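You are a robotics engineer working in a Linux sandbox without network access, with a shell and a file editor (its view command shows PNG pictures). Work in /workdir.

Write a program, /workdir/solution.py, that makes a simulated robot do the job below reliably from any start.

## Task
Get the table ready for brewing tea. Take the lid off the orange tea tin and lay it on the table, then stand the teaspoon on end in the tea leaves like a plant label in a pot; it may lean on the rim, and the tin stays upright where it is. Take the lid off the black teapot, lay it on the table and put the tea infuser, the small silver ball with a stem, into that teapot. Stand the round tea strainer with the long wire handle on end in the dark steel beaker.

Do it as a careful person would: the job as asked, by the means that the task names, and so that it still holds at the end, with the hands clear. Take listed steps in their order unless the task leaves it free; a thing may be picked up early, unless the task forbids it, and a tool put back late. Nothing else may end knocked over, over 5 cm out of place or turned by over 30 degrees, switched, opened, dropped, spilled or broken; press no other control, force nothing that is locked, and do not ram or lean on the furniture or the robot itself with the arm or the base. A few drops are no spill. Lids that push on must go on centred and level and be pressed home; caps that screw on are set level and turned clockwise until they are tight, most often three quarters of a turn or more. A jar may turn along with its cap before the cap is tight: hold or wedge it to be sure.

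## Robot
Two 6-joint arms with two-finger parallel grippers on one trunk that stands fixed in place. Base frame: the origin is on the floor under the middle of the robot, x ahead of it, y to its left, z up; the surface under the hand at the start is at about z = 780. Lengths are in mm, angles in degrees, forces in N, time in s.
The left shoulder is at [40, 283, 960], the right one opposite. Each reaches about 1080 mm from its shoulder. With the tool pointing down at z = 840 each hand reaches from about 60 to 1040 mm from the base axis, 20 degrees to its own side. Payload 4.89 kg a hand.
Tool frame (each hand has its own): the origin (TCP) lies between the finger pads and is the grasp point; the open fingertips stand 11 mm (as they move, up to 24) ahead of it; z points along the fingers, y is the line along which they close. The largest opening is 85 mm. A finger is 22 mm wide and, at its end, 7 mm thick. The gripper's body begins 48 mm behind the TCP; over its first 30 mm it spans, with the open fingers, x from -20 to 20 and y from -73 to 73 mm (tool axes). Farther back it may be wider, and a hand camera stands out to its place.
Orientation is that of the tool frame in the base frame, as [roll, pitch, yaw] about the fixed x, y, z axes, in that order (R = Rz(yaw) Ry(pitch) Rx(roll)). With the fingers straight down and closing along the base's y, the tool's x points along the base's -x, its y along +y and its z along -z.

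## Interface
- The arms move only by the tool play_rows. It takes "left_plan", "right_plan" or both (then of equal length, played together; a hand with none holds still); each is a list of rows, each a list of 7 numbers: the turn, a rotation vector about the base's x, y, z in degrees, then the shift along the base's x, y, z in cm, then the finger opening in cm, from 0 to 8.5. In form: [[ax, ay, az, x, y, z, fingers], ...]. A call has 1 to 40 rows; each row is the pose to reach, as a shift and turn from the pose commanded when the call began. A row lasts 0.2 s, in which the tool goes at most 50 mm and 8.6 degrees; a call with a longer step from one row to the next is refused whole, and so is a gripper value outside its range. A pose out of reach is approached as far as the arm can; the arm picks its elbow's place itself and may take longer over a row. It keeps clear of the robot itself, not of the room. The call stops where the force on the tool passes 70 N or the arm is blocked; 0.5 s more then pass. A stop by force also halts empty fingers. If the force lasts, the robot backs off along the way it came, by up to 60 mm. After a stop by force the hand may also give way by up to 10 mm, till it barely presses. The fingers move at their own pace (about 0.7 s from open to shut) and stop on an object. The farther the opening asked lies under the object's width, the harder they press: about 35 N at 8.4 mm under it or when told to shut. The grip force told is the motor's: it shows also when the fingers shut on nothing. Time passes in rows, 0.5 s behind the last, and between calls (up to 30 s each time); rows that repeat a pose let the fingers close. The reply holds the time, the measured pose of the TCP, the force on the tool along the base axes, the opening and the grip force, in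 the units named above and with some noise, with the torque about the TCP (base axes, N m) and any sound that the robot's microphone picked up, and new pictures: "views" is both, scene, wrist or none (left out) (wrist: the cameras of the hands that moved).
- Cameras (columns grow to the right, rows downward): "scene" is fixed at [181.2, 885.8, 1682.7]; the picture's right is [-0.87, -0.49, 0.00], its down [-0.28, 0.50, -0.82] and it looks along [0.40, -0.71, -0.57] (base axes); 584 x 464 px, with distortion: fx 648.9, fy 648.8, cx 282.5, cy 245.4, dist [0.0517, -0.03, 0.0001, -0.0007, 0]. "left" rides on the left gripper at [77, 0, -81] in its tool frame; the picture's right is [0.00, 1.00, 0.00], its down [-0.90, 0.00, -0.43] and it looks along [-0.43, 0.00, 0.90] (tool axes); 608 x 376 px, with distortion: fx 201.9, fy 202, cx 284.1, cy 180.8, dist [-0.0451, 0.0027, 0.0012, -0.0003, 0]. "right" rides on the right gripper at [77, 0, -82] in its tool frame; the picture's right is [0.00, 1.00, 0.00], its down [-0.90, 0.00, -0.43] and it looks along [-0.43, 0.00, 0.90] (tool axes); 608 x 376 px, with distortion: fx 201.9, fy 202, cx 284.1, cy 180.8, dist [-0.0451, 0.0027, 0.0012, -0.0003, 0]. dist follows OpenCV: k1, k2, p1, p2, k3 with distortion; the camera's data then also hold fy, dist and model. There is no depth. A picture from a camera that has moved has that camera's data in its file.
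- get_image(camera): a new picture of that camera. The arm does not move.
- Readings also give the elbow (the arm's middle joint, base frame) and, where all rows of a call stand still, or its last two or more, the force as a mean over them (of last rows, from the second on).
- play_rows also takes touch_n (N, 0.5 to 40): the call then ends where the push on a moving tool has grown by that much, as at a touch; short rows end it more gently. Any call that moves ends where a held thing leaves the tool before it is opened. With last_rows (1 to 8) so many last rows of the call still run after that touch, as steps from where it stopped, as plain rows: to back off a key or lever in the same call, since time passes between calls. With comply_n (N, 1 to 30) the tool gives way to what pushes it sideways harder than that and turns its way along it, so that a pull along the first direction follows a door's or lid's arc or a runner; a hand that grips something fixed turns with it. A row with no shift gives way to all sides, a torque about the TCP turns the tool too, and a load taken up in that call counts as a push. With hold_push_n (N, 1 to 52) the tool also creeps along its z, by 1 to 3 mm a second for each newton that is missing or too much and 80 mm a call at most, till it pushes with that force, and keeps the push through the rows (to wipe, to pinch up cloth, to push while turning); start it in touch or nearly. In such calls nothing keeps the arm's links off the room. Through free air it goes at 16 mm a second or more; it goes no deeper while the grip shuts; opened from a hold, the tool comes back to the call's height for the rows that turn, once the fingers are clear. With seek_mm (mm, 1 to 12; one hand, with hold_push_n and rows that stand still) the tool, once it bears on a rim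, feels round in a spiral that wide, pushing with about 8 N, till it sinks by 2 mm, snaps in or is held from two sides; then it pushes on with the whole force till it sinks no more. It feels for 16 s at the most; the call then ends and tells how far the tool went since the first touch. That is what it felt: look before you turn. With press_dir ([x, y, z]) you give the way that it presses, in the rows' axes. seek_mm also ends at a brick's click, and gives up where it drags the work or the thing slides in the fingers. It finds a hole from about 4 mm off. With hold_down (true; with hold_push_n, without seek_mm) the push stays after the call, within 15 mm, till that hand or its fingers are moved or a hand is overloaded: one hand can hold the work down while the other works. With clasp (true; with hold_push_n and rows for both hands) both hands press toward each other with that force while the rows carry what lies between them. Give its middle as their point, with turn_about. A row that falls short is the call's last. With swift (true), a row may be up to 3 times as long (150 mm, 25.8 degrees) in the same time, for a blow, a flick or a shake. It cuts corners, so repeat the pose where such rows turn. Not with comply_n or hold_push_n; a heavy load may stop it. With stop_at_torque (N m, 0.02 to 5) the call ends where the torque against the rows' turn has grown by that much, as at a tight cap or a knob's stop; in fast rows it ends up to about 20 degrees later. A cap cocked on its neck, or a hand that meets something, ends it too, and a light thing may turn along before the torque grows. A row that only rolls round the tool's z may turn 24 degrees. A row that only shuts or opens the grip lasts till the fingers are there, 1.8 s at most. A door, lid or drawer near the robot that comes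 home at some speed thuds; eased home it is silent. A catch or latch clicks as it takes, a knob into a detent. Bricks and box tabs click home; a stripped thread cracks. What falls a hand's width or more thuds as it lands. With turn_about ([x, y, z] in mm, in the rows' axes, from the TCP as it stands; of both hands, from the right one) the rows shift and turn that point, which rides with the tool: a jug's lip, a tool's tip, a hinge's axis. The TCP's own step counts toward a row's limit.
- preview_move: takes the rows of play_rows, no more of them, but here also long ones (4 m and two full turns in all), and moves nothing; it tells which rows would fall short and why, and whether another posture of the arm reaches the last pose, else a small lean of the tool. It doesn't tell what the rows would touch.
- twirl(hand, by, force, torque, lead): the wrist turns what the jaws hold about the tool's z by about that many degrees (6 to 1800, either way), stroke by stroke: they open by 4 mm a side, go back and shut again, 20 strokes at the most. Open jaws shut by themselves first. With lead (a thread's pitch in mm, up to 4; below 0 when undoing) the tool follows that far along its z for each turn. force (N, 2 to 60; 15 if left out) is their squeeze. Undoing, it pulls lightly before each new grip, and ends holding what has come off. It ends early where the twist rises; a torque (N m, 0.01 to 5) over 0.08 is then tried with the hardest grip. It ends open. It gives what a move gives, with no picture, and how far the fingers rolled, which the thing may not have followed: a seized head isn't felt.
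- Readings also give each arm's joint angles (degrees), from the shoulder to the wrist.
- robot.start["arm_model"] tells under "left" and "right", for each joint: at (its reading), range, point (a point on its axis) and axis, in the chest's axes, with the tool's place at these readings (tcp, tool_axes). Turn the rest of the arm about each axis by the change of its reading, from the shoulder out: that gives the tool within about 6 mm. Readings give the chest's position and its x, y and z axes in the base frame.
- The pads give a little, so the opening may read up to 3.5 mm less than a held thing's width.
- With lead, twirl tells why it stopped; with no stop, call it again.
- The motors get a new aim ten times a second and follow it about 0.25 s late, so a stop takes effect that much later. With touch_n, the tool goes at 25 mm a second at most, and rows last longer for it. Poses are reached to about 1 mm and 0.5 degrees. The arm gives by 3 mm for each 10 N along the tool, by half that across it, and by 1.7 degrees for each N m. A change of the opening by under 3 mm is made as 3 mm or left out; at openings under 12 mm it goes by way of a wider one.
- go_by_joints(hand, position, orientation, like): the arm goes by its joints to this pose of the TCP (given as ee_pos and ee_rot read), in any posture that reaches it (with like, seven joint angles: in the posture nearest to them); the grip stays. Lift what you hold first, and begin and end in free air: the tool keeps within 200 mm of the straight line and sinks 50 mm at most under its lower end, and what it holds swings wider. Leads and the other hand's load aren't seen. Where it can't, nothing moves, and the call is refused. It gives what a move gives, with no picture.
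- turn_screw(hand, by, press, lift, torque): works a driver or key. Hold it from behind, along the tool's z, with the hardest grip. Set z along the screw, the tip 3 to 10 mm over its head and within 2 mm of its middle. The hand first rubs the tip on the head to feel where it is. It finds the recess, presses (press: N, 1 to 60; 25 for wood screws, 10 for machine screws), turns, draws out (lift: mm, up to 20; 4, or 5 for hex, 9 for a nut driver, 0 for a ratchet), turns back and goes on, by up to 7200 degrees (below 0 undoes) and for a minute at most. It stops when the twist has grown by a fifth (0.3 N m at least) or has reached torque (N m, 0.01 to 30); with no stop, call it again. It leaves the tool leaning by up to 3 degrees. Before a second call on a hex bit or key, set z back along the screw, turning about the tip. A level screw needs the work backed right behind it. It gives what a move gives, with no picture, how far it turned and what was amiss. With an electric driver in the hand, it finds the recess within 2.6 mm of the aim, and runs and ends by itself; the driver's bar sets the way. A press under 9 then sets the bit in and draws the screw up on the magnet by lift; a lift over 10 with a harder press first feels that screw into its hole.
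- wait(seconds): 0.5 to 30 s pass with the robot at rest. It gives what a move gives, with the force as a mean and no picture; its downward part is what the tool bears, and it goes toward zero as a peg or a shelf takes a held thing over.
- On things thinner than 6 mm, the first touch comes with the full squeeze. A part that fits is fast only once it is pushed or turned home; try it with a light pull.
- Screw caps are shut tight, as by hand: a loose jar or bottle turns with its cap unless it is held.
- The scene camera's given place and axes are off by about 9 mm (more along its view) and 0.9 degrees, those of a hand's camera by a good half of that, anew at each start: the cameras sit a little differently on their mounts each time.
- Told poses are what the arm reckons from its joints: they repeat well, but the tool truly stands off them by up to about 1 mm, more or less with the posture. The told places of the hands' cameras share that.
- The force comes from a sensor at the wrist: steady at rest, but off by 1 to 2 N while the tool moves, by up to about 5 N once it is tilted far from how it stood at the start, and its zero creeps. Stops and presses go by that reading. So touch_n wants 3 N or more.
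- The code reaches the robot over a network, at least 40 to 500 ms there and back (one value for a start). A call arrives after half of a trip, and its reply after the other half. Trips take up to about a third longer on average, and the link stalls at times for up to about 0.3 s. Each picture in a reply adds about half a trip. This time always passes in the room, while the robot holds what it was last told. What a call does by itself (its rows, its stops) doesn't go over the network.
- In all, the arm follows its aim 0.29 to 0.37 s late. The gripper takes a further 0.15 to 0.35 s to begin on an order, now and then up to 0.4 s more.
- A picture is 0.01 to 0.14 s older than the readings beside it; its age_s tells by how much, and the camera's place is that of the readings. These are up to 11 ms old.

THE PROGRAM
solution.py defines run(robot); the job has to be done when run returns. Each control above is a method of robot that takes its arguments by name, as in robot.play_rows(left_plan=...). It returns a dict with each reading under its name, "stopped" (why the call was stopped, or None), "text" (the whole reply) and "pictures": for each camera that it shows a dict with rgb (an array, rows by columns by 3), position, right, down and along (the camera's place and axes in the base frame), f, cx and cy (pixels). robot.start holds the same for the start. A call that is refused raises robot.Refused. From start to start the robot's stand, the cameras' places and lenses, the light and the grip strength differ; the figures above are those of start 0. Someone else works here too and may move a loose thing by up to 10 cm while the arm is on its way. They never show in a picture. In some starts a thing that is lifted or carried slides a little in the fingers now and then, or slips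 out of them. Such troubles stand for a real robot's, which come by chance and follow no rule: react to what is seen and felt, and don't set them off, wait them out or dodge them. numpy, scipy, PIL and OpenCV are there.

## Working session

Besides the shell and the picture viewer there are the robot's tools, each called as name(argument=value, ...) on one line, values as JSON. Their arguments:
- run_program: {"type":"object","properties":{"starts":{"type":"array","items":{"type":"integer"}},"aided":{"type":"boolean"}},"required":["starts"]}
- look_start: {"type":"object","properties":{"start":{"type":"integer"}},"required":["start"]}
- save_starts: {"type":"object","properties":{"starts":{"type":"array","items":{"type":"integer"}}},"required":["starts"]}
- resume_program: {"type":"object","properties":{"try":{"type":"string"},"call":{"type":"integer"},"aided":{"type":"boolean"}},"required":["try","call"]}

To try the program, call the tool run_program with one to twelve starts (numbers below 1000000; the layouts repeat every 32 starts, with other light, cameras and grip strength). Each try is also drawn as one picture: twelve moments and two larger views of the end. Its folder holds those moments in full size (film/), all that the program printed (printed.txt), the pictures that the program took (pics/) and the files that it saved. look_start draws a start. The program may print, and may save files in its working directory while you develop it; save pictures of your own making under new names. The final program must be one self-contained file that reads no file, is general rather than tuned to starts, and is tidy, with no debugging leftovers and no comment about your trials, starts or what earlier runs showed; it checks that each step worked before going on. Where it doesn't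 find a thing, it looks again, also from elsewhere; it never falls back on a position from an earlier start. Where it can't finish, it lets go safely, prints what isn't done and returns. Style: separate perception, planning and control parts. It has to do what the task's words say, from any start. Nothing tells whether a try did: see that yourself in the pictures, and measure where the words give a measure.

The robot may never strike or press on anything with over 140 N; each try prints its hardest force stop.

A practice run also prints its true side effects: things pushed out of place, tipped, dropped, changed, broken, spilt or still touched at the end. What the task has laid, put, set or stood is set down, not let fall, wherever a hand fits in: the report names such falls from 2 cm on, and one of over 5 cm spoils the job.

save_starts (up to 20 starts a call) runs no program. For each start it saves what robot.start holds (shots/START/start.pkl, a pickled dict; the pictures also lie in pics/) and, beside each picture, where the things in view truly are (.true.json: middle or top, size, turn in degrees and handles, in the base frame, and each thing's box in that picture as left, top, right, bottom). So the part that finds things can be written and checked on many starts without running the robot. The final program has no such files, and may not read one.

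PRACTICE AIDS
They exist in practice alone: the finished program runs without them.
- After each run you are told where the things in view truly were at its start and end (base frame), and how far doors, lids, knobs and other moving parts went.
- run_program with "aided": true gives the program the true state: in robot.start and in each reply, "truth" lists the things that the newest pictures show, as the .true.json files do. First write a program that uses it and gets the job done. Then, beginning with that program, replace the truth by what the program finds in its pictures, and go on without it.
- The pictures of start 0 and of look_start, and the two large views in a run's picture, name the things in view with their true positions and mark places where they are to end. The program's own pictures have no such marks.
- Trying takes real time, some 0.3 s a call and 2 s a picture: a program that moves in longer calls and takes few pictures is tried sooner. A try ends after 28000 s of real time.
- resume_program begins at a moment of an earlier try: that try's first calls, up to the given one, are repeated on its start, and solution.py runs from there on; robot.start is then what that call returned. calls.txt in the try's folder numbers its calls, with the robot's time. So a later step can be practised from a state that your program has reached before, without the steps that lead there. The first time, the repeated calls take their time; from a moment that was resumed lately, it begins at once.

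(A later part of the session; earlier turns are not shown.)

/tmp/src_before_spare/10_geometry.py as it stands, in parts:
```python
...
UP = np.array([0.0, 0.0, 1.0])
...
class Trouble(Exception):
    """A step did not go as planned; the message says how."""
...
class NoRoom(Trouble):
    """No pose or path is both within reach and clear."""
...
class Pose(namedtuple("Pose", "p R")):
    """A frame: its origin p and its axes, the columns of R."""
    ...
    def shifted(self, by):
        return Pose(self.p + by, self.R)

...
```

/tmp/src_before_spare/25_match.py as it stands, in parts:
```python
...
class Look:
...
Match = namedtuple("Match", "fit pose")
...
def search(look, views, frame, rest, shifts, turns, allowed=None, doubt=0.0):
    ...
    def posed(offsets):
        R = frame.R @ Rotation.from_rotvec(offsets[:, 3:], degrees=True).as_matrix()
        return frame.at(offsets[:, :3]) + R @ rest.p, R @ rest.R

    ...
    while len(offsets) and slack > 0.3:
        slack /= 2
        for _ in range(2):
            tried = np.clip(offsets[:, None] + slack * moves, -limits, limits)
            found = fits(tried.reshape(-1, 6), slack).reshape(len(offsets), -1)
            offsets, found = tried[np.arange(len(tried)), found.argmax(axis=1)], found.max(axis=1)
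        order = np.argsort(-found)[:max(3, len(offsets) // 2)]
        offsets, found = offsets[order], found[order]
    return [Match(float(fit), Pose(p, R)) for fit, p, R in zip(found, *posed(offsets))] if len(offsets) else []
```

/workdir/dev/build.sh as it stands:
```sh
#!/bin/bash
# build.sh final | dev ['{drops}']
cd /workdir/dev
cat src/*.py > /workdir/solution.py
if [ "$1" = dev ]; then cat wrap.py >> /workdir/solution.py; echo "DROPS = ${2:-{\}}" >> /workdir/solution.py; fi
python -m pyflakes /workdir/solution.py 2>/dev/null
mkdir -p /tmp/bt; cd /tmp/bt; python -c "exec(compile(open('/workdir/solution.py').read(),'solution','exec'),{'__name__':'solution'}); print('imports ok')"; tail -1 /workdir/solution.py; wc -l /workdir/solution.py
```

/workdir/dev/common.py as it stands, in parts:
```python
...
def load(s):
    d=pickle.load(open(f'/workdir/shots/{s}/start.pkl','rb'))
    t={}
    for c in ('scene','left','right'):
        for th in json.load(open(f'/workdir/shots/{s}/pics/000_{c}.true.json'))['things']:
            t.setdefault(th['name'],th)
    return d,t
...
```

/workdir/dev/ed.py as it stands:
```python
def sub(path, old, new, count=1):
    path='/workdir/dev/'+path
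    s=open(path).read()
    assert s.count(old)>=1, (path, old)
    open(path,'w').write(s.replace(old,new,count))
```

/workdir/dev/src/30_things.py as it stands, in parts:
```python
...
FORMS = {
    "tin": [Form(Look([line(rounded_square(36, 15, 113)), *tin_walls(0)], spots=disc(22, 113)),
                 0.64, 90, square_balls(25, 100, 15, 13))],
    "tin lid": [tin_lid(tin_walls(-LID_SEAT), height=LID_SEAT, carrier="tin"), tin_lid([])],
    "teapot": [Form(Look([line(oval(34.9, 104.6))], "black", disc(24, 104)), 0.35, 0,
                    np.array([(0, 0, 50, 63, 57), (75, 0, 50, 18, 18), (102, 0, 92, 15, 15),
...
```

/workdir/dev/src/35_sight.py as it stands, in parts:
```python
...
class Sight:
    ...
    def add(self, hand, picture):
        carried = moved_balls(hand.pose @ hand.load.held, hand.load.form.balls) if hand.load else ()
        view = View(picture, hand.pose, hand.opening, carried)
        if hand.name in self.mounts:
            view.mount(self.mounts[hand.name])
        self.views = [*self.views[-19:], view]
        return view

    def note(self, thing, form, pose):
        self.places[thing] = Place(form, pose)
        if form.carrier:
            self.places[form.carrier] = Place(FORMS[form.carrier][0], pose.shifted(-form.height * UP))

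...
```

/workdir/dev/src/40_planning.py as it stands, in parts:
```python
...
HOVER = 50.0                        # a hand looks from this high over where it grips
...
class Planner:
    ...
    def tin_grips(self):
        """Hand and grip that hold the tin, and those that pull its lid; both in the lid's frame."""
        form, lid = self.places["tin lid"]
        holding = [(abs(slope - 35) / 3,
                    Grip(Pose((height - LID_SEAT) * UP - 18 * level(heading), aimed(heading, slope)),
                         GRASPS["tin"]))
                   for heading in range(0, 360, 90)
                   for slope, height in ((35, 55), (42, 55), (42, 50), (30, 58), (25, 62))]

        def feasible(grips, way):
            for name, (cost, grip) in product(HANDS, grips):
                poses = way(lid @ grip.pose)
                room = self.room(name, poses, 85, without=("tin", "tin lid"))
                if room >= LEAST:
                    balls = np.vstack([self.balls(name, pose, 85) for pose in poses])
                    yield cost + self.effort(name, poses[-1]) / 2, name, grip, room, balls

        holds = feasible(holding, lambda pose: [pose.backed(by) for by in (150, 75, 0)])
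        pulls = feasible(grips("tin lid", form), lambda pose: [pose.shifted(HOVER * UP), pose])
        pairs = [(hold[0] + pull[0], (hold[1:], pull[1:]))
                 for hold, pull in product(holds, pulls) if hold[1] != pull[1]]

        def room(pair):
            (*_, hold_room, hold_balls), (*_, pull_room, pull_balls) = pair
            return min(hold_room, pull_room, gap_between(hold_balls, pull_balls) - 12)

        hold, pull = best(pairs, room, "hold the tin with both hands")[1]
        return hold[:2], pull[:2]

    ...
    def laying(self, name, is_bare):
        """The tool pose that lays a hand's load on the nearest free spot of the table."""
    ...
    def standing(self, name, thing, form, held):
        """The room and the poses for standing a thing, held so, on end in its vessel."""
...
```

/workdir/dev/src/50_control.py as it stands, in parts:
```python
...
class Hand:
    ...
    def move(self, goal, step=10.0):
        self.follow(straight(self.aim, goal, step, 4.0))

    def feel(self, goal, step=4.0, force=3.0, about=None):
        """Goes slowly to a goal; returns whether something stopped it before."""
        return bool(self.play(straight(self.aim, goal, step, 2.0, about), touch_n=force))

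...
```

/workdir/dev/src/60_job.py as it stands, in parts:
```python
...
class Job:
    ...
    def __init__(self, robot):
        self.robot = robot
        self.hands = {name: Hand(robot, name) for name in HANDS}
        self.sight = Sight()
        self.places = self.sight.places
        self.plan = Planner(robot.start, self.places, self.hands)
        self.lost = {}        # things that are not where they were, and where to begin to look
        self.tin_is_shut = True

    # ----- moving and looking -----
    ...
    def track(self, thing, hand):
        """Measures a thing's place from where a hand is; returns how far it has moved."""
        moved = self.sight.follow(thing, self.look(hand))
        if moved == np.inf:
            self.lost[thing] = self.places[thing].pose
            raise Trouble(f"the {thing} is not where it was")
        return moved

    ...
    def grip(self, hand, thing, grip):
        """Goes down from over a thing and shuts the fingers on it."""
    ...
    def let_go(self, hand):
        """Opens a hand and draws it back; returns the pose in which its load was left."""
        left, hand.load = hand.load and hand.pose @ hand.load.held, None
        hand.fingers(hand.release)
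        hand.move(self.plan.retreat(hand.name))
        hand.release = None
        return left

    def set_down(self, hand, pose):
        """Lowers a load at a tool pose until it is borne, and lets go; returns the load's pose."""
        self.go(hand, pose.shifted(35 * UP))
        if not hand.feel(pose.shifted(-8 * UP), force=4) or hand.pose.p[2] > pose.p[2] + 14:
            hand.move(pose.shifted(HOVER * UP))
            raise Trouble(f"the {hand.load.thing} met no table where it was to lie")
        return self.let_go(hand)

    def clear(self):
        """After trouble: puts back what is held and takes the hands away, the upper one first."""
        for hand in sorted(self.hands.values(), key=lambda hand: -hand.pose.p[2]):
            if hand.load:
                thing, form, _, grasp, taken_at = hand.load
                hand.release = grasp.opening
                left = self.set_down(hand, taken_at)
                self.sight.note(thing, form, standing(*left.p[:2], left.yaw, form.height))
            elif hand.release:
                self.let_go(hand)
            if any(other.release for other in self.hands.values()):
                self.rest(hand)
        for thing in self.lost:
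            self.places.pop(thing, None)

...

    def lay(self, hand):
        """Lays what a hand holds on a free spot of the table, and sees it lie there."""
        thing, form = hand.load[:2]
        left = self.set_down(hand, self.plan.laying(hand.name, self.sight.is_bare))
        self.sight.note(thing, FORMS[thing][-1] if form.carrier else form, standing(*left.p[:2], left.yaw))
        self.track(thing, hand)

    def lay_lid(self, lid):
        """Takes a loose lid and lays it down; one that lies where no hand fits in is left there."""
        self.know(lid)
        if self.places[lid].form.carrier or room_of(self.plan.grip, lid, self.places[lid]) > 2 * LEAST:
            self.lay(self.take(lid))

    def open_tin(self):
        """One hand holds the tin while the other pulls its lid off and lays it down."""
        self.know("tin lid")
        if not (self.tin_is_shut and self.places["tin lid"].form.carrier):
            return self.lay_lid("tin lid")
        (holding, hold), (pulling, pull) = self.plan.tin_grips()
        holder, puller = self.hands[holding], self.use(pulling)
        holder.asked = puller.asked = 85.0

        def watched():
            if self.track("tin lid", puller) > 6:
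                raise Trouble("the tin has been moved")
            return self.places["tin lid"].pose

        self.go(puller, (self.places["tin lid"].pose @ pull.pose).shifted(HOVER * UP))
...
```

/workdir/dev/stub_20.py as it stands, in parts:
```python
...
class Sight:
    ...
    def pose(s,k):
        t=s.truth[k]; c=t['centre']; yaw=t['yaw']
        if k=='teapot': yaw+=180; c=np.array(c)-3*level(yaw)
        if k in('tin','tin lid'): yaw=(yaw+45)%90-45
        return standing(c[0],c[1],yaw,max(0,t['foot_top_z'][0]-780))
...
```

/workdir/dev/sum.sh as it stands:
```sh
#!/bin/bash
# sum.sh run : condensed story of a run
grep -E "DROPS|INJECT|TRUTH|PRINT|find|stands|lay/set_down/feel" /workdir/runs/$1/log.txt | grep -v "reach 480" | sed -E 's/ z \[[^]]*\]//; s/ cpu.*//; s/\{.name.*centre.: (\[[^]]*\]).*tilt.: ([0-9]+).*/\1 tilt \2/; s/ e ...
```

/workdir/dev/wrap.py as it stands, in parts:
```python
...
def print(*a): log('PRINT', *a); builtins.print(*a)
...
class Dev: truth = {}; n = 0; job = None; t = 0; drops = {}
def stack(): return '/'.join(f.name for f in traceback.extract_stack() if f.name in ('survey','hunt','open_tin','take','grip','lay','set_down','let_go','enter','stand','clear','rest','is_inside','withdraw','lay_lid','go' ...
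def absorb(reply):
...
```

```bash
cd /workdir/dev; cat > e1.py <<'EOF'
from ed import sub
J='src/60_job.py'
sub(J, """        self.tin_is_shut = True
""", """        self.seat = None      # where the tin's lid sat when it was pulled off
""")
sub(J, """        if not hand.feel(pose.shifted(-8 * UP), force=4) or hand.pose.p[2] > pose.p[2] + 14:
            hand.move(pose.shifted(HOVER * UP))
            raise Trouble(f"the {hand.load.thing} met no table where it was to lie")
        return self.let_go(hand)
""", """        hand.feel(pose.shifted(-35 * UP), force=4)
        if hand.pose.p[2] > pose.p[2] + 14:
            hand.move(pose.shifted(HOVER * UP))
            raise NoRoom(f"something is in the way where the {hand.load.thing} was to lie")
        return self.let_go(hand)

    def lay(self, hand):
        \"\"\"Lays what a hand holds on a free spot of the table, and sees it lie there.\"\"\"
        thing, form = hand.load[:2]
        left = self.set_down(hand, self.plan.laying(hand.name, self.sight.is_bare))
        self.sight.note(thing, FORMS[thing][-1] if form.carrier else form, standing(*left.p[:2], left.yaw))
        self.track(thing, hand)

    def put_back(self, hand):
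        \"\"\"Returns a load to where it was taken or, failing that, lays it on a free spot.\"\"\"
        thing, form, _, grasp, taken_at = hand.load
        hand.release = grasp.opening
        try:
            left = self.set_down(hand, taken_at)
            self.sight.note(thing, form, standing(*left.p[:2], left.yaw, form.height))
        except NoRoom:
            self.lay(hand)
""")
sub(J, """                thing, form, _, grasp, taken_at = hand.load
                hand.release = grasp.opening
                left = self.set_down(hand, taken_at)
                self.sight.note(thing, form, standing(*left.p[:2], left.yaw, form.height))
            elif""", """                self.put_back(hand)
            elif""")
sub(J, """    def lay(self, hand):
        \"\"\"Lays what a hand holds on a free spot of the table, and sees it lie there.\"\"\"
        thing, form = hand.load[:2]
        left = self.set_down(hand, self.plan.laying(hand.name, self.sight.is_bare))
        self.sight.note(thing, FORMS[thing][-1] if form.carrier else form, standing(*left.p[:2], left.yaw))
        self.track(thing, hand)

    def lay_lid(""", """    def lay_lid(""")
sub(J, """        if not (self.tin_is_shut and self.places["tin lid"].form.carrier):
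            return self.lay_lid("tin lid")
""", """        form, lid = self.places["tin lid"]
        askew = self.seat is not None and np.linalg.norm(lid.p - self.seat) > 4
        if askew or not form.carrier:      # it has fallen, and lies loose
            return self.lay_lid("tin lid")
""")
sub(J, """        watched()
        self.grip(puller, "tin lid", pull)
        puller.move(puller.aim.shifted(12 * UP), 2)
        self.tin_is_shut = False
""", """        seat = watched().p
        self.grip(puller, "tin lid", pull)
        self.seat = seat
        puller.move(puller.aim.shifted(12 * UP), 2)
""")
EOF
python e1.py; sed -n 125,225p src/60_job.py; awk 'length>110 {print FILENAME": "FNR": "length}' src/*.py
```

```text
    def take(self, thing, spare=False):
        """Picks a thing up; returns the hand that holds it."""
        for _ in range(TRIES):
            self.know(thing)
            name, grip = self.plan.grip(thing, self.places[thing], spare)[1]
            hand = self.use(name)
            hand.asked = grip.grasp.opening
            self.go(hand, (self.places[thing].pose @ grip.pose).shifted(HOVER * UP))
            if self.track(thing, hand) <= 8:
                self.grip(hand, thing, grip)
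                hand.move(hand.aim.shifted(HOVER * UP))
                return hand
        raise Trouble(f"the {thing} does not stay in one place")

    def let_go(self, hand):
        """Opens a hand and draws it back; returns the pose in which its load was left."""
        left, hand.load = hand.load and hand.pose @ hand.load.held, None
        hand.fingers(hand.release)
        hand.move(self.plan.retreat(hand.name))
        hand.release = None
        return left

    def set_down(self, hand, pose):
        """Lowers a load at a tool pose until it is borne, and lets go; returns the load's pose."""
        self.go(hand, pose.shifted(35 * UP))
        hand.feel(pose.shifted(-35 * UP), force=4)
        if hand.pose.p[2] > pose.p[2] + 14:
            hand.move(pose.shifted(HOVER * UP))
            raise NoRoom(f"something is in the way where the {hand.load.thing} was to lie")
        return self.let_go(hand)

    def lay(self, hand):
        """Lays what a hand holds on a free spot of the table, and sees it lie there."""
        thing, form = hand.load[:2]
        left = self.set_down(hand, self.plan.laying(hand.name, self.sight.is_bare))
        self.sight.note(thing, FORMS[thing][-1] if form.carrier else form, standing(*left.p[:2], left.yaw))
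        self.track(thing, hand)

    def put_back(self, hand):
        """Returns a load to where it was taken or, failing that, lays it on a free spot."""
        thing, form, _, grasp, taken_at = hand.load
        hand.release = grasp.opening
        try:
            left = self.set_down(hand, taken_at)
            self.sight.note(thing, form, standing(*left.p[:2], left.yaw, form.height))
        except NoRoom:
            self.lay(hand)

    def clear(self):
        """After trouble: puts back what is held and takes the hands away, the upper one first."""
        for hand in sorted(self.hands.values(), key=lambda hand: -hand.pose.p[2]):
            if hand.load:
                self.put_back(hand)
            elif hand.release:
                self.let_go(hand)
            if any(other.release for other in self.hands.values()):
                self.rest(hand)
        for thing in self.lost:
            self.places.pop(thing, None)

    # ----- the steps -----

    def lay_lid(self, lid):
        """Takes a loose lid and lays it down; one that lies where no hand fits in is left there."""
        self.know(lid)
        if self.places[lid].form.carrier or room_of(self.plan.grip, lid, self.places[lid]) > 2 * LEAST:
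            self.lay(self.take(lid))

    def open_tin(self):
        """One hand holds the tin while the other pulls its lid off and lays it down."""
        self.know("tin lid")
        form, lid = self.places["tin lid"]
        askew = self.seat is not None and np.linalg.norm(lid.p - self.seat) > 4
        if askew or not form.carrier:      # it has fallen, and lies loose
            return self.lay_lid("tin lid")
        (holding, hold), (pulling, pull) = self.plan.tin_grips()
        holder, puller = self.hands[holding], self.use(pulling)
        holder.asked = puller.asked = 85.0

        def watched():
            if self.track("tin lid", puller) > 6:
                raise Trouble("the tin has been moved")
            return self.places["tin lid"].pose

        self.go(puller, (self.places["tin lid"].pose @ pull.pose).shifted(HOVER * UP))
        self.go(holder, (watched() @ hold.pose).backed(TIN_APPROACH[0]))
        holder.release = 85
        for distance in TIN_APPROACH[1:]:
            if holder.feel((watched() @ hold.pose).backed(distance), 5, force=5):
                raise Trouble("the hand met something on its way round the tin")
        watched()
        holder.shut("tin", hold.grasp)
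        seat = watched().p
        self.grip(puller, "tin lid", pull)
        self.seat = seat
        puller.move(puller.aim.shifted(12 * UP), 2)
        puller.move(puller.aim.shifted((HOVER - 12) * UP))
        self.lay(puller)
        self.rest(puller)
        self.let_go(holder)

src/25_match.py: 184: 111
```

```bash
cd /workdir/dev; cat > e2.py <<'EOF'
from ed import sub
sub('src/25_match.py', """    return [Match(float(fit), Pose(p, R)) for fit, p, R in zip(found, *posed(offsets))] if len(offsets) else []
""", """    if not len(offsets):
        return []
    return [Match(float(fit), Pose(p, R)) for fit, p, R in zip(found, *posed(offsets))]
""")
EOF
python e2.py; ./build.sh dev '{"tin lid":14}'; sed -i "s/'withdraw','lay_lid'/'withdraw','put_back','lay_lid'/" wrap.py; ./build.sh dev '{"tin lid":14}'
```

```text
imports ok
DROPS = {"tin lid":14}
1679 /workdir/solution.py
imports ok
DROPS = {"tin lid":14}
1679 /workdir/solution.py
```

run_program(starts=[40,46,47,48,49,50], aided=true)

```text
start 40: the program ran to its end; ended at 336 s after 176 calls; force stops 0; side effects: none; picture: runs/022_start40/film.png
truly, at the start (base frame, mm): tea strainer middle [580.0, 20.0, 804.0], turned 0.0 degrees; beaker top [750.0, 300.0, 784.0], turned -90.0 degrees; tea tin middle [830.0, 150.0, 836.0], turned -90.0 degrees; teaspoon middle [660.0, 180.0, 787.0], turned 90.0 degrees; teapot lid middle [780.0, -150.0, 896.0], turned -90.0 degrees; slab table guest end top [870.0, 0.0, 780.0], turned -90.0 degrees; tea infuser middle [600.0, -150.0, 835.0], turned -90.0 degrees; steel beaker middle [750.0, 300.0, 833.0], turned -90.0 degrees; lid middle [830.0, 150.0, 887.0], turned -90.0 degrees; dark teapot middle [780.0, -147.0, 833.0], turned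 -90.0 degrees
truly, at the end (base frame, mm): tea strainer middle [733.0, 302.0, 869.0], turned 172.0 degrees; beaker top [750.0, 300.0, 784.0], turned -90.0 degrees; tea tin middle [831.0, 148.0, 836.0], turned -90.0 degrees; teaspoon middle [844.0, 137.0, 851.0], turned 148.0 degrees; tea tin top [831.0, 148.0, 784.0], turned -90.0 degrees; teapot lid middle [941.0, -270.0, 798.0], turned -90.0 degrees; slab table guest end top [870.0, 0.0, 780.0], turned -90.0 degrees; tea infuser middle [781.0, -150.0, 842.0], turned -64.0 degrees; guest teapot top [780.0, -150.0, 787.0], turned -90.0 degrees; steel beaker middle [750.0, 300.0, 833.0], turned -90.0 degrees
Trouble: the tin lid slipped out of the fingers.
The table is ready for brewing tea.

start 46: the program ran to its end; ended at 319 s after 160 calls; force stops 0; side effects: none; picture: runs/022_start46/film.png
truly, at the start (base frame, mm): tea strainer middle [580.0, 20.0, 804.0], turned 0.0 degrees; beaker top [750.0, 300.0, 784.0], turned -90.0 degrees; tea tin middle [830.0, 150.0, 836.0], turned -90.0 degrees; teaspoon middle [660.0, 180.0, 787.0], turned 90.0 degrees; tea tin top [830.0, 150.0, 784.0], turned -90.0 degrees; teapot lid middle [780.0, -150.0, 896.0], turned -90.0 degrees; slab table guest end top [870.0, 0.0, 780.0], turned -90.0 degrees; tea infuser middle [600.0, -150.0, 835.0], turned -90.0 degrees; steel beaker middle [750.0, 300.0, 833.0], turned -90.0 degrees; dark teapot middle [780.0, -147.0, 833.0], turned -90.0 degrees; lid middle [830.0, 150.0, 887.0], turned -90.0 degrees
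truly, at the end (base frame, mm): tea strainer middle [722.0, 305.0, 874.0], turned 165.0 degrees; beaker top [750.0, 300.0, 784.0], turned -90.0 degrees; tea tin middle [830.0, 150.0, 836.0], turned -90.0 degrees; teaspoon middle [844.0, 142.0, 854.0], turned 157.0 degrees; tea tin top [830.0, 150.0, 784.0], turned -90.0 degrees; teapot lid middle [680.0, -329.0, 798.0], turned -90.0 degrees; slab table guest end top [870.0, 0.0, 780.0], turned -90.0 degrees; tea infuser middle [781.0, -149.0, 842.0], turned -69.0 degrees; guest teapot top [780.0, -150.0, 787.0], turned -90.0 degrees; steel beaker middle [750.0, 300.0, 833.0], turned -90.0 degrees
Trouble: the tin lid slipped out of the fingers.
The table is ready for brewing tea.

start 47: the program ran to its end; ended at 351 s after 171 calls; force stops 0; side effects: none; picture: runs/022_start47/film.png
truly, at the start (base frame, mm): tea strainer middle [530.0, 20.0, 804.0], turned 0.0 degrees; beaker top [700.0, 300.0, 784.0], turned -90.0 degrees; tea tin middle [780.0, 150.0, 836.0], turned -90.0 degrees; teaspoon middle [610.0, 180.0, 787.0], turned 90.0 degrees; teapot lid middle [730.0, -150.0, 896.0], turned -90.0 degrees; slab table guest end top [820.0, 0.0, 780.0], turned -90.0 degrees; tea infuser middle [550.0, -150.0, 835.0], turned -90.0 degrees; dark teapot middle [730.0, -147.0, 833.0], turned -90.0 degrees; steel beaker middle [700.0, 300.0, 833.0], turned -90.0 degrees; lid middle [780.0, 150.0, 887.0], turned -90.0 degrees
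truly, at the end (base frame, mm): tea strainer middle [683.0, 303.0, 869.0], turned 170.0 degrees; beaker top [700.0, 300.0, 784.0], turned -90.0 degrees; tea tin middle [780.0, 150.0, 836.0], turned -90.0 degrees; teaspoon middle [795.0, 144.0, 855.0], turned 153.0 degrees; tea tin top [780.0, 150.0, 784.0], turned -90.0 degrees; teapot lid middle [870.0, -50.0, 798.0], turned -90.0 degrees; slab table guest end top [820.0, 0.0, 780.0], turned -90.0 degrees; tea infuser middle [730.0, -150.0, 842.0], turned -68.0 degrees; guest teapot top [730.0, -150.0, 787.0], turned -90.0 degrees; steel beaker middle [700.0, 300.0, 833.0], turned -90.0 degrees
Trouble: the tin lid slipped out of the fingers.
The table is ready for brewing tea.

start 48: the program ran to its end; ended at 358 s after 192 calls; force stops 0; side effects: none; picture: runs/022_start48/film.png
truly, at the start (base frame, mm): tea strainer middle [580.0, 20.0, 804.0], turned 0.0 degrees; beaker top [750.0, 300.0, 784.0], turned -90.0 degrees; tea tin middle [830.0, 150.0, 836.0], turned -90.0 degrees; teaspoon middle [660.0, 180.0, 787.0], turned 90.0 degrees; teapot lid middle [780.0, -150.0, 896.0], turned -90.0 degrees; slab table guest end top [870.0, 0.0, 780.0], turned -90.0 degrees; tea infuser middle [600.0, -150.0, 835.0], turned -90.0 degrees; steel beaker middle [750.0, 300.0, 833.0], turned -90.0 degrees; lid middle [830.0, 150.0, 887.0], turned -90.0 degrees; dark teapot middle [780.0, -147.0, 833.0], turned -90.0 degrees
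truly, at the end (base frame, mm): tea strainer middle [732.0, 302.0, 869.0], turned 165.0 degrees; beaker top [750.0, 300.0, 784.0], turned -90.0 degrees; tea tin middle [831.0, 155.0, 836.0], turned -88.0 degrees; teaspoon middle [844.0, 148.0, 852.0], turned 152.0 degrees; tea tin top [831.0, 155.0, 784.0], turned -88.0 degrees; teapot lid middle [920.0, -229.0, 798.0], turned -90.0 degrees; slab table guest end top [870.0, 0.0, 780.0], turned -90.0 degrees; tea infuser middle [781.0, -149.0, 842.0], turned -69.0 degrees; guest teapot top [780.0, -150.0, 787.0], turned -90.0 degrees; steel beaker middle [750.0, 300.0, 833.0], turned -90.0 degrees
Trouble: the tin lid slipped out of the fingers.
Trouble: the spoon slipped out of the fingers.
The table is ready for brewing tea.

start 49: the program ran to its end; ended at 281 s after 155 calls; force stops 0; side effects: none; picture: runs/022_start49/film.png
truly, at the start (base frame, mm): tea strainer middle [530.0, 20.0, 804.0], turned 0.0 degrees; beaker top [700.0, 300.0, 784.0], turned -90.0 degrees; tea tin middle [780.0, 150.0, 836.0], turned -90.0 degrees; teaspoon middle [610.0, 180.0, 787.0], turned 90.0 degrees; teapot lid middle [730.0, -150.0, 896.0], turned -90.0 degrees; slab table guest end top [820.0, 0.0, 780.0], turned -90.0 degrees; tea infuser middle [550.0, -150.0, 835.0], turned -90.0 degrees; dark teapot middle [730.0, -147.0, 833.0], turned -90.0 degrees; lid middle [780.0, 150.0, 887.0], turned -90.0 degrees; steel beaker middle [700.0, 300.0, 833.0], turned -90.0 degrees
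truly, at the end (base frame, mm): tea strainer middle [672.0, 305.0, 874.0], turned 163.0 degrees; beaker top [700.0, 300.0, 784.0], turned -90.0 degrees; tea tin middle [780.0, 149.0, 836.0], turned -90.0 degrees; teaspoon middle [795.0, 141.0, 854.0], turned 151.0 degrees; tea tin top [780.0, 149.0, 784.0], turned -90.0 degrees; teapot lid middle [870.0, -50.0, 798.0], turned -90.0 degrees; slab table guest end top [820.0, 0.0, 780.0], turned -90.0 degrees; tea infuser middle [728.0, -153.0, 842.0], turned -68.0 degrees; guest teapot top [730.0, -150.0, 787.0], turned -90.0 degrees; steel beaker middle [700.0, 300.0, 833.0], turned -90.0 degrees
Trouble: the tin lid slipped out of the fingers.
The table is ready for brewing tea.

start 50: the program ran to its end; ended at 340 s after 174 calls; force stops 0; side effects: none; picture: runs/022_start50/film.png
truly, at the start (base frame, mm): tea strainer middle [580.0, 20.0, 804.0], turned 0.0 degrees; beaker top [750.0, 300.0, 784.0], turned -90.0 degrees; tea tin middle [830.0, 150.0, 836.0], turned -90.0 degrees; teaspoon middle [660.0, 180.0, 787.0], turned 90.0 degrees; teapot lid middle [780.0, -150.0, 896.0], turned -90.0 degrees; slab table guest end top [870.0, 0.0, 780.0], turned -90.0 degrees; tea infuser middle [600.0, -150.0, 835.0], turned -90.0 degrees; steel beaker middle [750.0, 300.0, 833.0], turned -90.0 degrees; lid middle [830.0, 150.0, 887.0], turned -90.0 degrees; dark teapot middle [780.0, -147.0, 833.0], turned -90.0 degrees
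truly, at the end (base frame, mm): tea strainer middle [731.0, 302.0, 869.0], turned 167.0 degrees; beaker top [750.0, 300.0, 784.0], turned -90.0 degrees; tea tin middle [830.0, 149.0, 836.0], turned -90.0 degrees; teaspoon middle [844.0, 135.0, 856.0], turned 140.0 degrees; tea tin top [830.0, 149.0, 784.0], turned -90.0 degrees; teapot lid middle [940.0, -271.0, 798.0], turned -90.0 degrees; slab table guest end top [870.0, 0.0, 780.0], turned -90.0 degrees; tea infuser middle [780.0, -151.0, 842.0], turned -69.0 degrees; guest teapot top [780.0, -150.0, 787.0], turned -90.0 degrees; steel beaker middle [750.0, 300.0, 833.0], turned -90.0 degrees
Trouble: the tin lid slipped out of the fingers.
The table is ready for brewing tea.
```

```bash
cd /workdir/runs; for s in 40 46 47 48 49 50; do echo == $s; ../dev/sum.sh 022_start$s | head -14; grep "END" 022_start$s/log.txt | grep "'lid'" | cut -c1-250; done
```

```text
== 40
DROPS {'tin lid': 5}
INJECTED DROP tin lid
PRINT Trouble: the tin lid slipped out of the fingers.
   find tin lid True 0.65 reach 170
   find tin lid True 0.78 reach 60
 167.6 l open_tin/lay/set_down/feel n19 at [928.  287.9 792.8]
   TRUTH tin lid [830, 148, 888] -> [929, 290, 789] yaw -90 -> -51 tilt 0
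   TRUTH spoon [660, 180, 787] -> [658, 249, 787] yaw 90 -> 90 tilt 0
   find spoon True 0.74 reach 130
   TRUTH spoon [831, 147, 947] -> [845, 138, 852] yaw -16 -> 152 tilt 72
   stands spoon True 0.66 [845, 138, 852] tilt 72
 251.9 r lay_lid/lay/set_down/feel n19 at [ 940.4 -269.   827.2]
   TRUTH teapot lid [780, -150, 896] -> [941, -270, 798] yaw -90 -> -90 tilt 0
   TRUTH infuser [780, -150, 927] -> [781, -150, 842] yaw -69 -> -64 tilt 0
END {'name': 'lid', 'centre': [929.0, 290.0, 789.0], 'size': [82.0, 82.0, 18.0], 'yaw': -51.0, 'tilt': 0, 'foot_top_z': [780.0, 798.0]}
== 46
DROPS {'tin lid': 13}
INJECTED DROP tin lid
PRINT Trouble: the tin lid slipped out of the fingers.
   TRUTH tin lid [830, 150, 887] -> [872, 281, 789] yaw -90 -> 49 tilt 180
   find tin lid True 0.62 reach 170
   find tin lid True 0.8 reach 60
 150.2 l open_tin/lay_lid/lay/set_down/feel n19 at [911.3 301.1 793.1]
   TRUTH tin lid [872, 281, 789] -> [911, 301, 789] yaw 49 -> 49 tilt 180
   TRUTH spoon [831, 150, 947] -> [845, 143, 856] yaw 176 -> 159 tilt 71
   stands spoon True 0.49 [845, 143, 856] tilt 71
 235.3 r lay_lid/lay/set_down/feel n19 at [ 681.2 -328.9  827.1]
   TRUTH teapot lid [780, -150, 896] -> [680, -329, 798] yaw -90 -> -90 tilt 0
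   TRUTH infuser [781, -149, 927] -> [781, -149, 842] yaw -70 -> -69 tilt 0
   stands infuser True 0.59 [781, -149, 842] tilt 0
END {'name': 'lid', 'centre': [911.0, 301.0, 789.0], 'size': [82.0, 82.0, 18.0], 'yaw': 49.0, 'tilt': 180, 'foot_top_z': [780.0, 798.0]}
== 47
DROPS {'tin lid': 11}
INJECTED DROP tin lid
PRINT Trouble: the tin lid slipped out of the fingers.
   find tin lid True 0.64 reach 170
   find tin lid True 0.74 reach 60
 181.2 l open_tin/lay/set_down/feel n19 at [939.7 209.2 792.8]
   TRUTH tin lid [781, 150, 888] -> [941, 210, 789] yaw -90 -> -50 tilt 0
   TRUTH spoon [779, 151, 948] -> [796, 145, 857] yaw 10 -> 159 tilt 71
   stands spoon True 0.61 [796, 145, 857] tilt 71
 265.8 r lay_lid/lay/set_down/feel n19 at [869.6 -50.2 827. ]
   TRUTH teapot lid [730, -150, 896] -> [870, -50, 798] yaw -90 -> -90 tilt 0
   TRUTH infuser [730, -150, 927] -> [730, -150, 842] yaw -68 -> -68 tilt 0
   stands infuser True 0.58 [730, -150, 842] tilt 0
   TRUTH strainer [702, 301, 965] -> [683, 303, 869] yaw -10 -> 170 tilt 104
END {'name': 'lid', 'centre': [941.0, 210.0, 789.0], 'size': [82.0, 82.0, 18.0], 'yaw': -50.0, 'tilt': 0, 'foot_top_z': [780.0, 798.0]}
== 48
DROPS {'tin lid': 10}
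   TRUTH tin [830, 150, 836] -> [831, 153, 837] yaw -90 -> -89 tilt 0
   TRUTH tin lid [830, 150, 887] -> [831, 153, 887] yaw -90 -> -89 tilt 0
INJECTED DROP tin lid
PRINT Trouble: the tin lid slipped out of the fingers.
   find tin lid True 0.7 reach 170
   find tin lid True 0.81 reach 60
 166.9 l open_tin/lay/set_down/feel n19 at [930.5 297.3 792.8]
   TRUTH tin lid [831, 155, 888] -> [931, 297, 789] yaw -88 -> -49 tilt 0
PRINT Trouble: the spoon slipped out of the fingers.
   TRUTH spoon [660, 180, 787] -> [687, 154, 787] yaw 90 -> 89 tilt 13
   find spoon True 0.59 reach 170
   find spoon True 0.71 reach 60
   TRUTH spoon [833, 156, 947] -> [845, 149, 853] yaw 34 -> 153 tilt 72
END {'name': 'lid', 'centre': [931.0, 297.0, 789.0], 'size': [82.0, 82.0, 18.0], 'yaw': -49.0, 'tilt': 0, 'foot_top_z': [780.0, 798.0]}
== 49
DROPS {'tin lid': 12}
INJECTED DROP tin lid
PRINT Trouble: the tin lid slipped out of the fingers.
   TRUTH tin lid [781, 149, 887] -> [946, 134, 789] yaw -90 -> -130 tilt 180
   find tin lid True 0.63 reach 170
   find tin lid True 0.76 reach 60
 138.1 l open_tin/lay_lid/lay/set_down/feel n19 at [965.7 233.5 794.4]
   stands spoon True 0.57 [610, 180, 787] tilt 0
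   TRUTH spoon [610, 180, 787] -> [796, 142, 856] yaw 90 -> 155 tilt 71
 201.6 r lay_lid/lay/set_down/feel n19 at [870.  -50.  827.2]
   TRUTH teapot lid [730, -150, 896] -> [870, -50, 798] yaw -90 -> -90 tilt 0
   TRUTH infuser [729, -151, 933] -> [728, -153, 842] yaw -68 -> -68 tilt 0
   stands infuser True 0.58 [728, -153, 842] tilt 0
   stands strainer True 0.7 [530, 20, 804] tilt 0
END {'name': 'lid', 'centre': [946.0, 134.0, 789.0], 'size': [82.0, 82.0, 18.0], 'yaw': -130.0, 'tilt': 180, 'foot_top_z': [780.0, 798.0]}
== 50
DROPS {'tin lid': 4}
INJECTED DROP tin lid
PRINT Trouble: the tin lid slipped out of the fingers.
   find tin lid True 0.7 reach 170
   find tin lid True 0.81 reach 60
 169.9 l open_tin/lay/set_down/feel n19 at [928.2 287.7 792.5]
   TRUTH tin lid [831, 149, 888] -> [929, 288, 789] yaw -90 -> -51 tilt 0
   TRUTH spoon [829, 149, 947] -> [844, 134, 857] yaw 13 -> 140 tilt 68
   stands spoon True 0.55 [844, 134, 857] tilt 68
 254 r lay_lid/lay/set_down/feel n19 at [ 940.2 -271.1  827.6]
   TRUTH teapot lid [780, -150, 896] -> [940, -271, 798] yaw -90 -> -90 tilt 0
   TRUTH infuser [780, -151, 927] -> [780, -151, 842] yaw -69 -> -69 tilt 0
   stands infuser True 0.55 [780, -151, 842] tilt 0
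   TRUTH strainer [580, 20, 804] -> [515, 58, 804] yaw 0 -> 2 tilt 2
END {'name': 'lid', 'centre': [929.0, 288.0, 789.0], 'size': [82.0, 82.0, 18.0], 'yaw': -51.0, 'tilt': 0, 'foot_top_z': [780.0, 798.0]}
```

View /workdir/runs/022_start48/film.png

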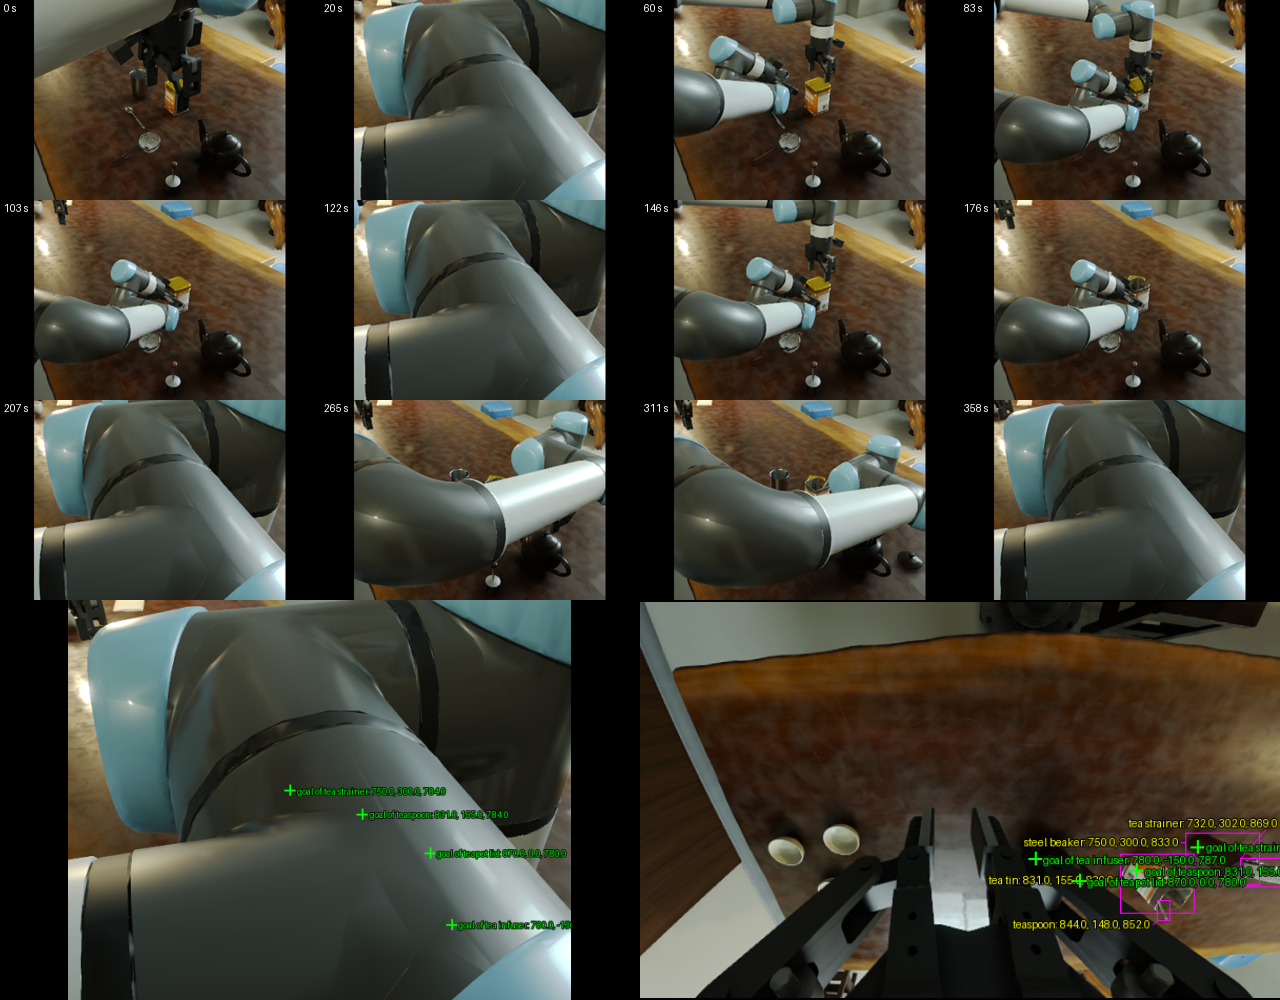

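```bash
cd /workdir; ls shots | head -40 | tr '\n' ' '; python - <<'EOF'
import json,glob
seen=set()
for f in sorted(glob.glob('/workdir/shots/*/pics/*.true.json'))+sorted(glob.glob('/workdir/start0/pics/*.true.json')):
    d=json.load(open(f))
    for t in (d if isinstance(d,list) else d.get('things',[])):
        if 'table' in t['name']:
            k=json.dumps({a:b for a,b in t.items() if a not in('box',)})
            if k not in seen: seen.add(k); print(f,k)
EOF
```

```text
0 1 10 11 12 13 14 15 16 17 18 19 2 20 21 22 23 24 25 26 27 28 29 3 30 31 4 5 6 7 8 9 /workdir/shots/0/pics/000_left.true.json {"name": "slab table guest end", "top": [920.0, 0.0, 780.0], "size": [1700.0, 920.0], "yaw": -90.0}
/workdir/shots/1/pics/000_left.true.json {"name": "slab table guest end", "top": [820.0, 0.0, 780.0], "size": [1700.0, 920.0], "yaw": -90.0}
/workdir/shots/11/pics/000_left.true.json {"name": "slab table guest end", "top": [870.0, 0.0, 780.0], "size": [1700.0, 920.0], "yaw": -90.0}
```

```bash
cd /workdir/dev; ./build.sh final; cp /workdir/solution.py /workdir/dev/final_v1.py; grep -n -i "open(\|pickle\|truth\|DROPS\|debug\|todo" /workdir/solution.py
```

```text
imports ok
    print(f"Not done: {'; '.join(undone)}." if undone else "The table is ready for brewing tea.")
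1591 /workdir/solution.py
672:    def _is_open(self, vessel, views):
680:        forms = forms or [form for form in FORMS[thing] if not self._is_open(form.carrier, views)]
```

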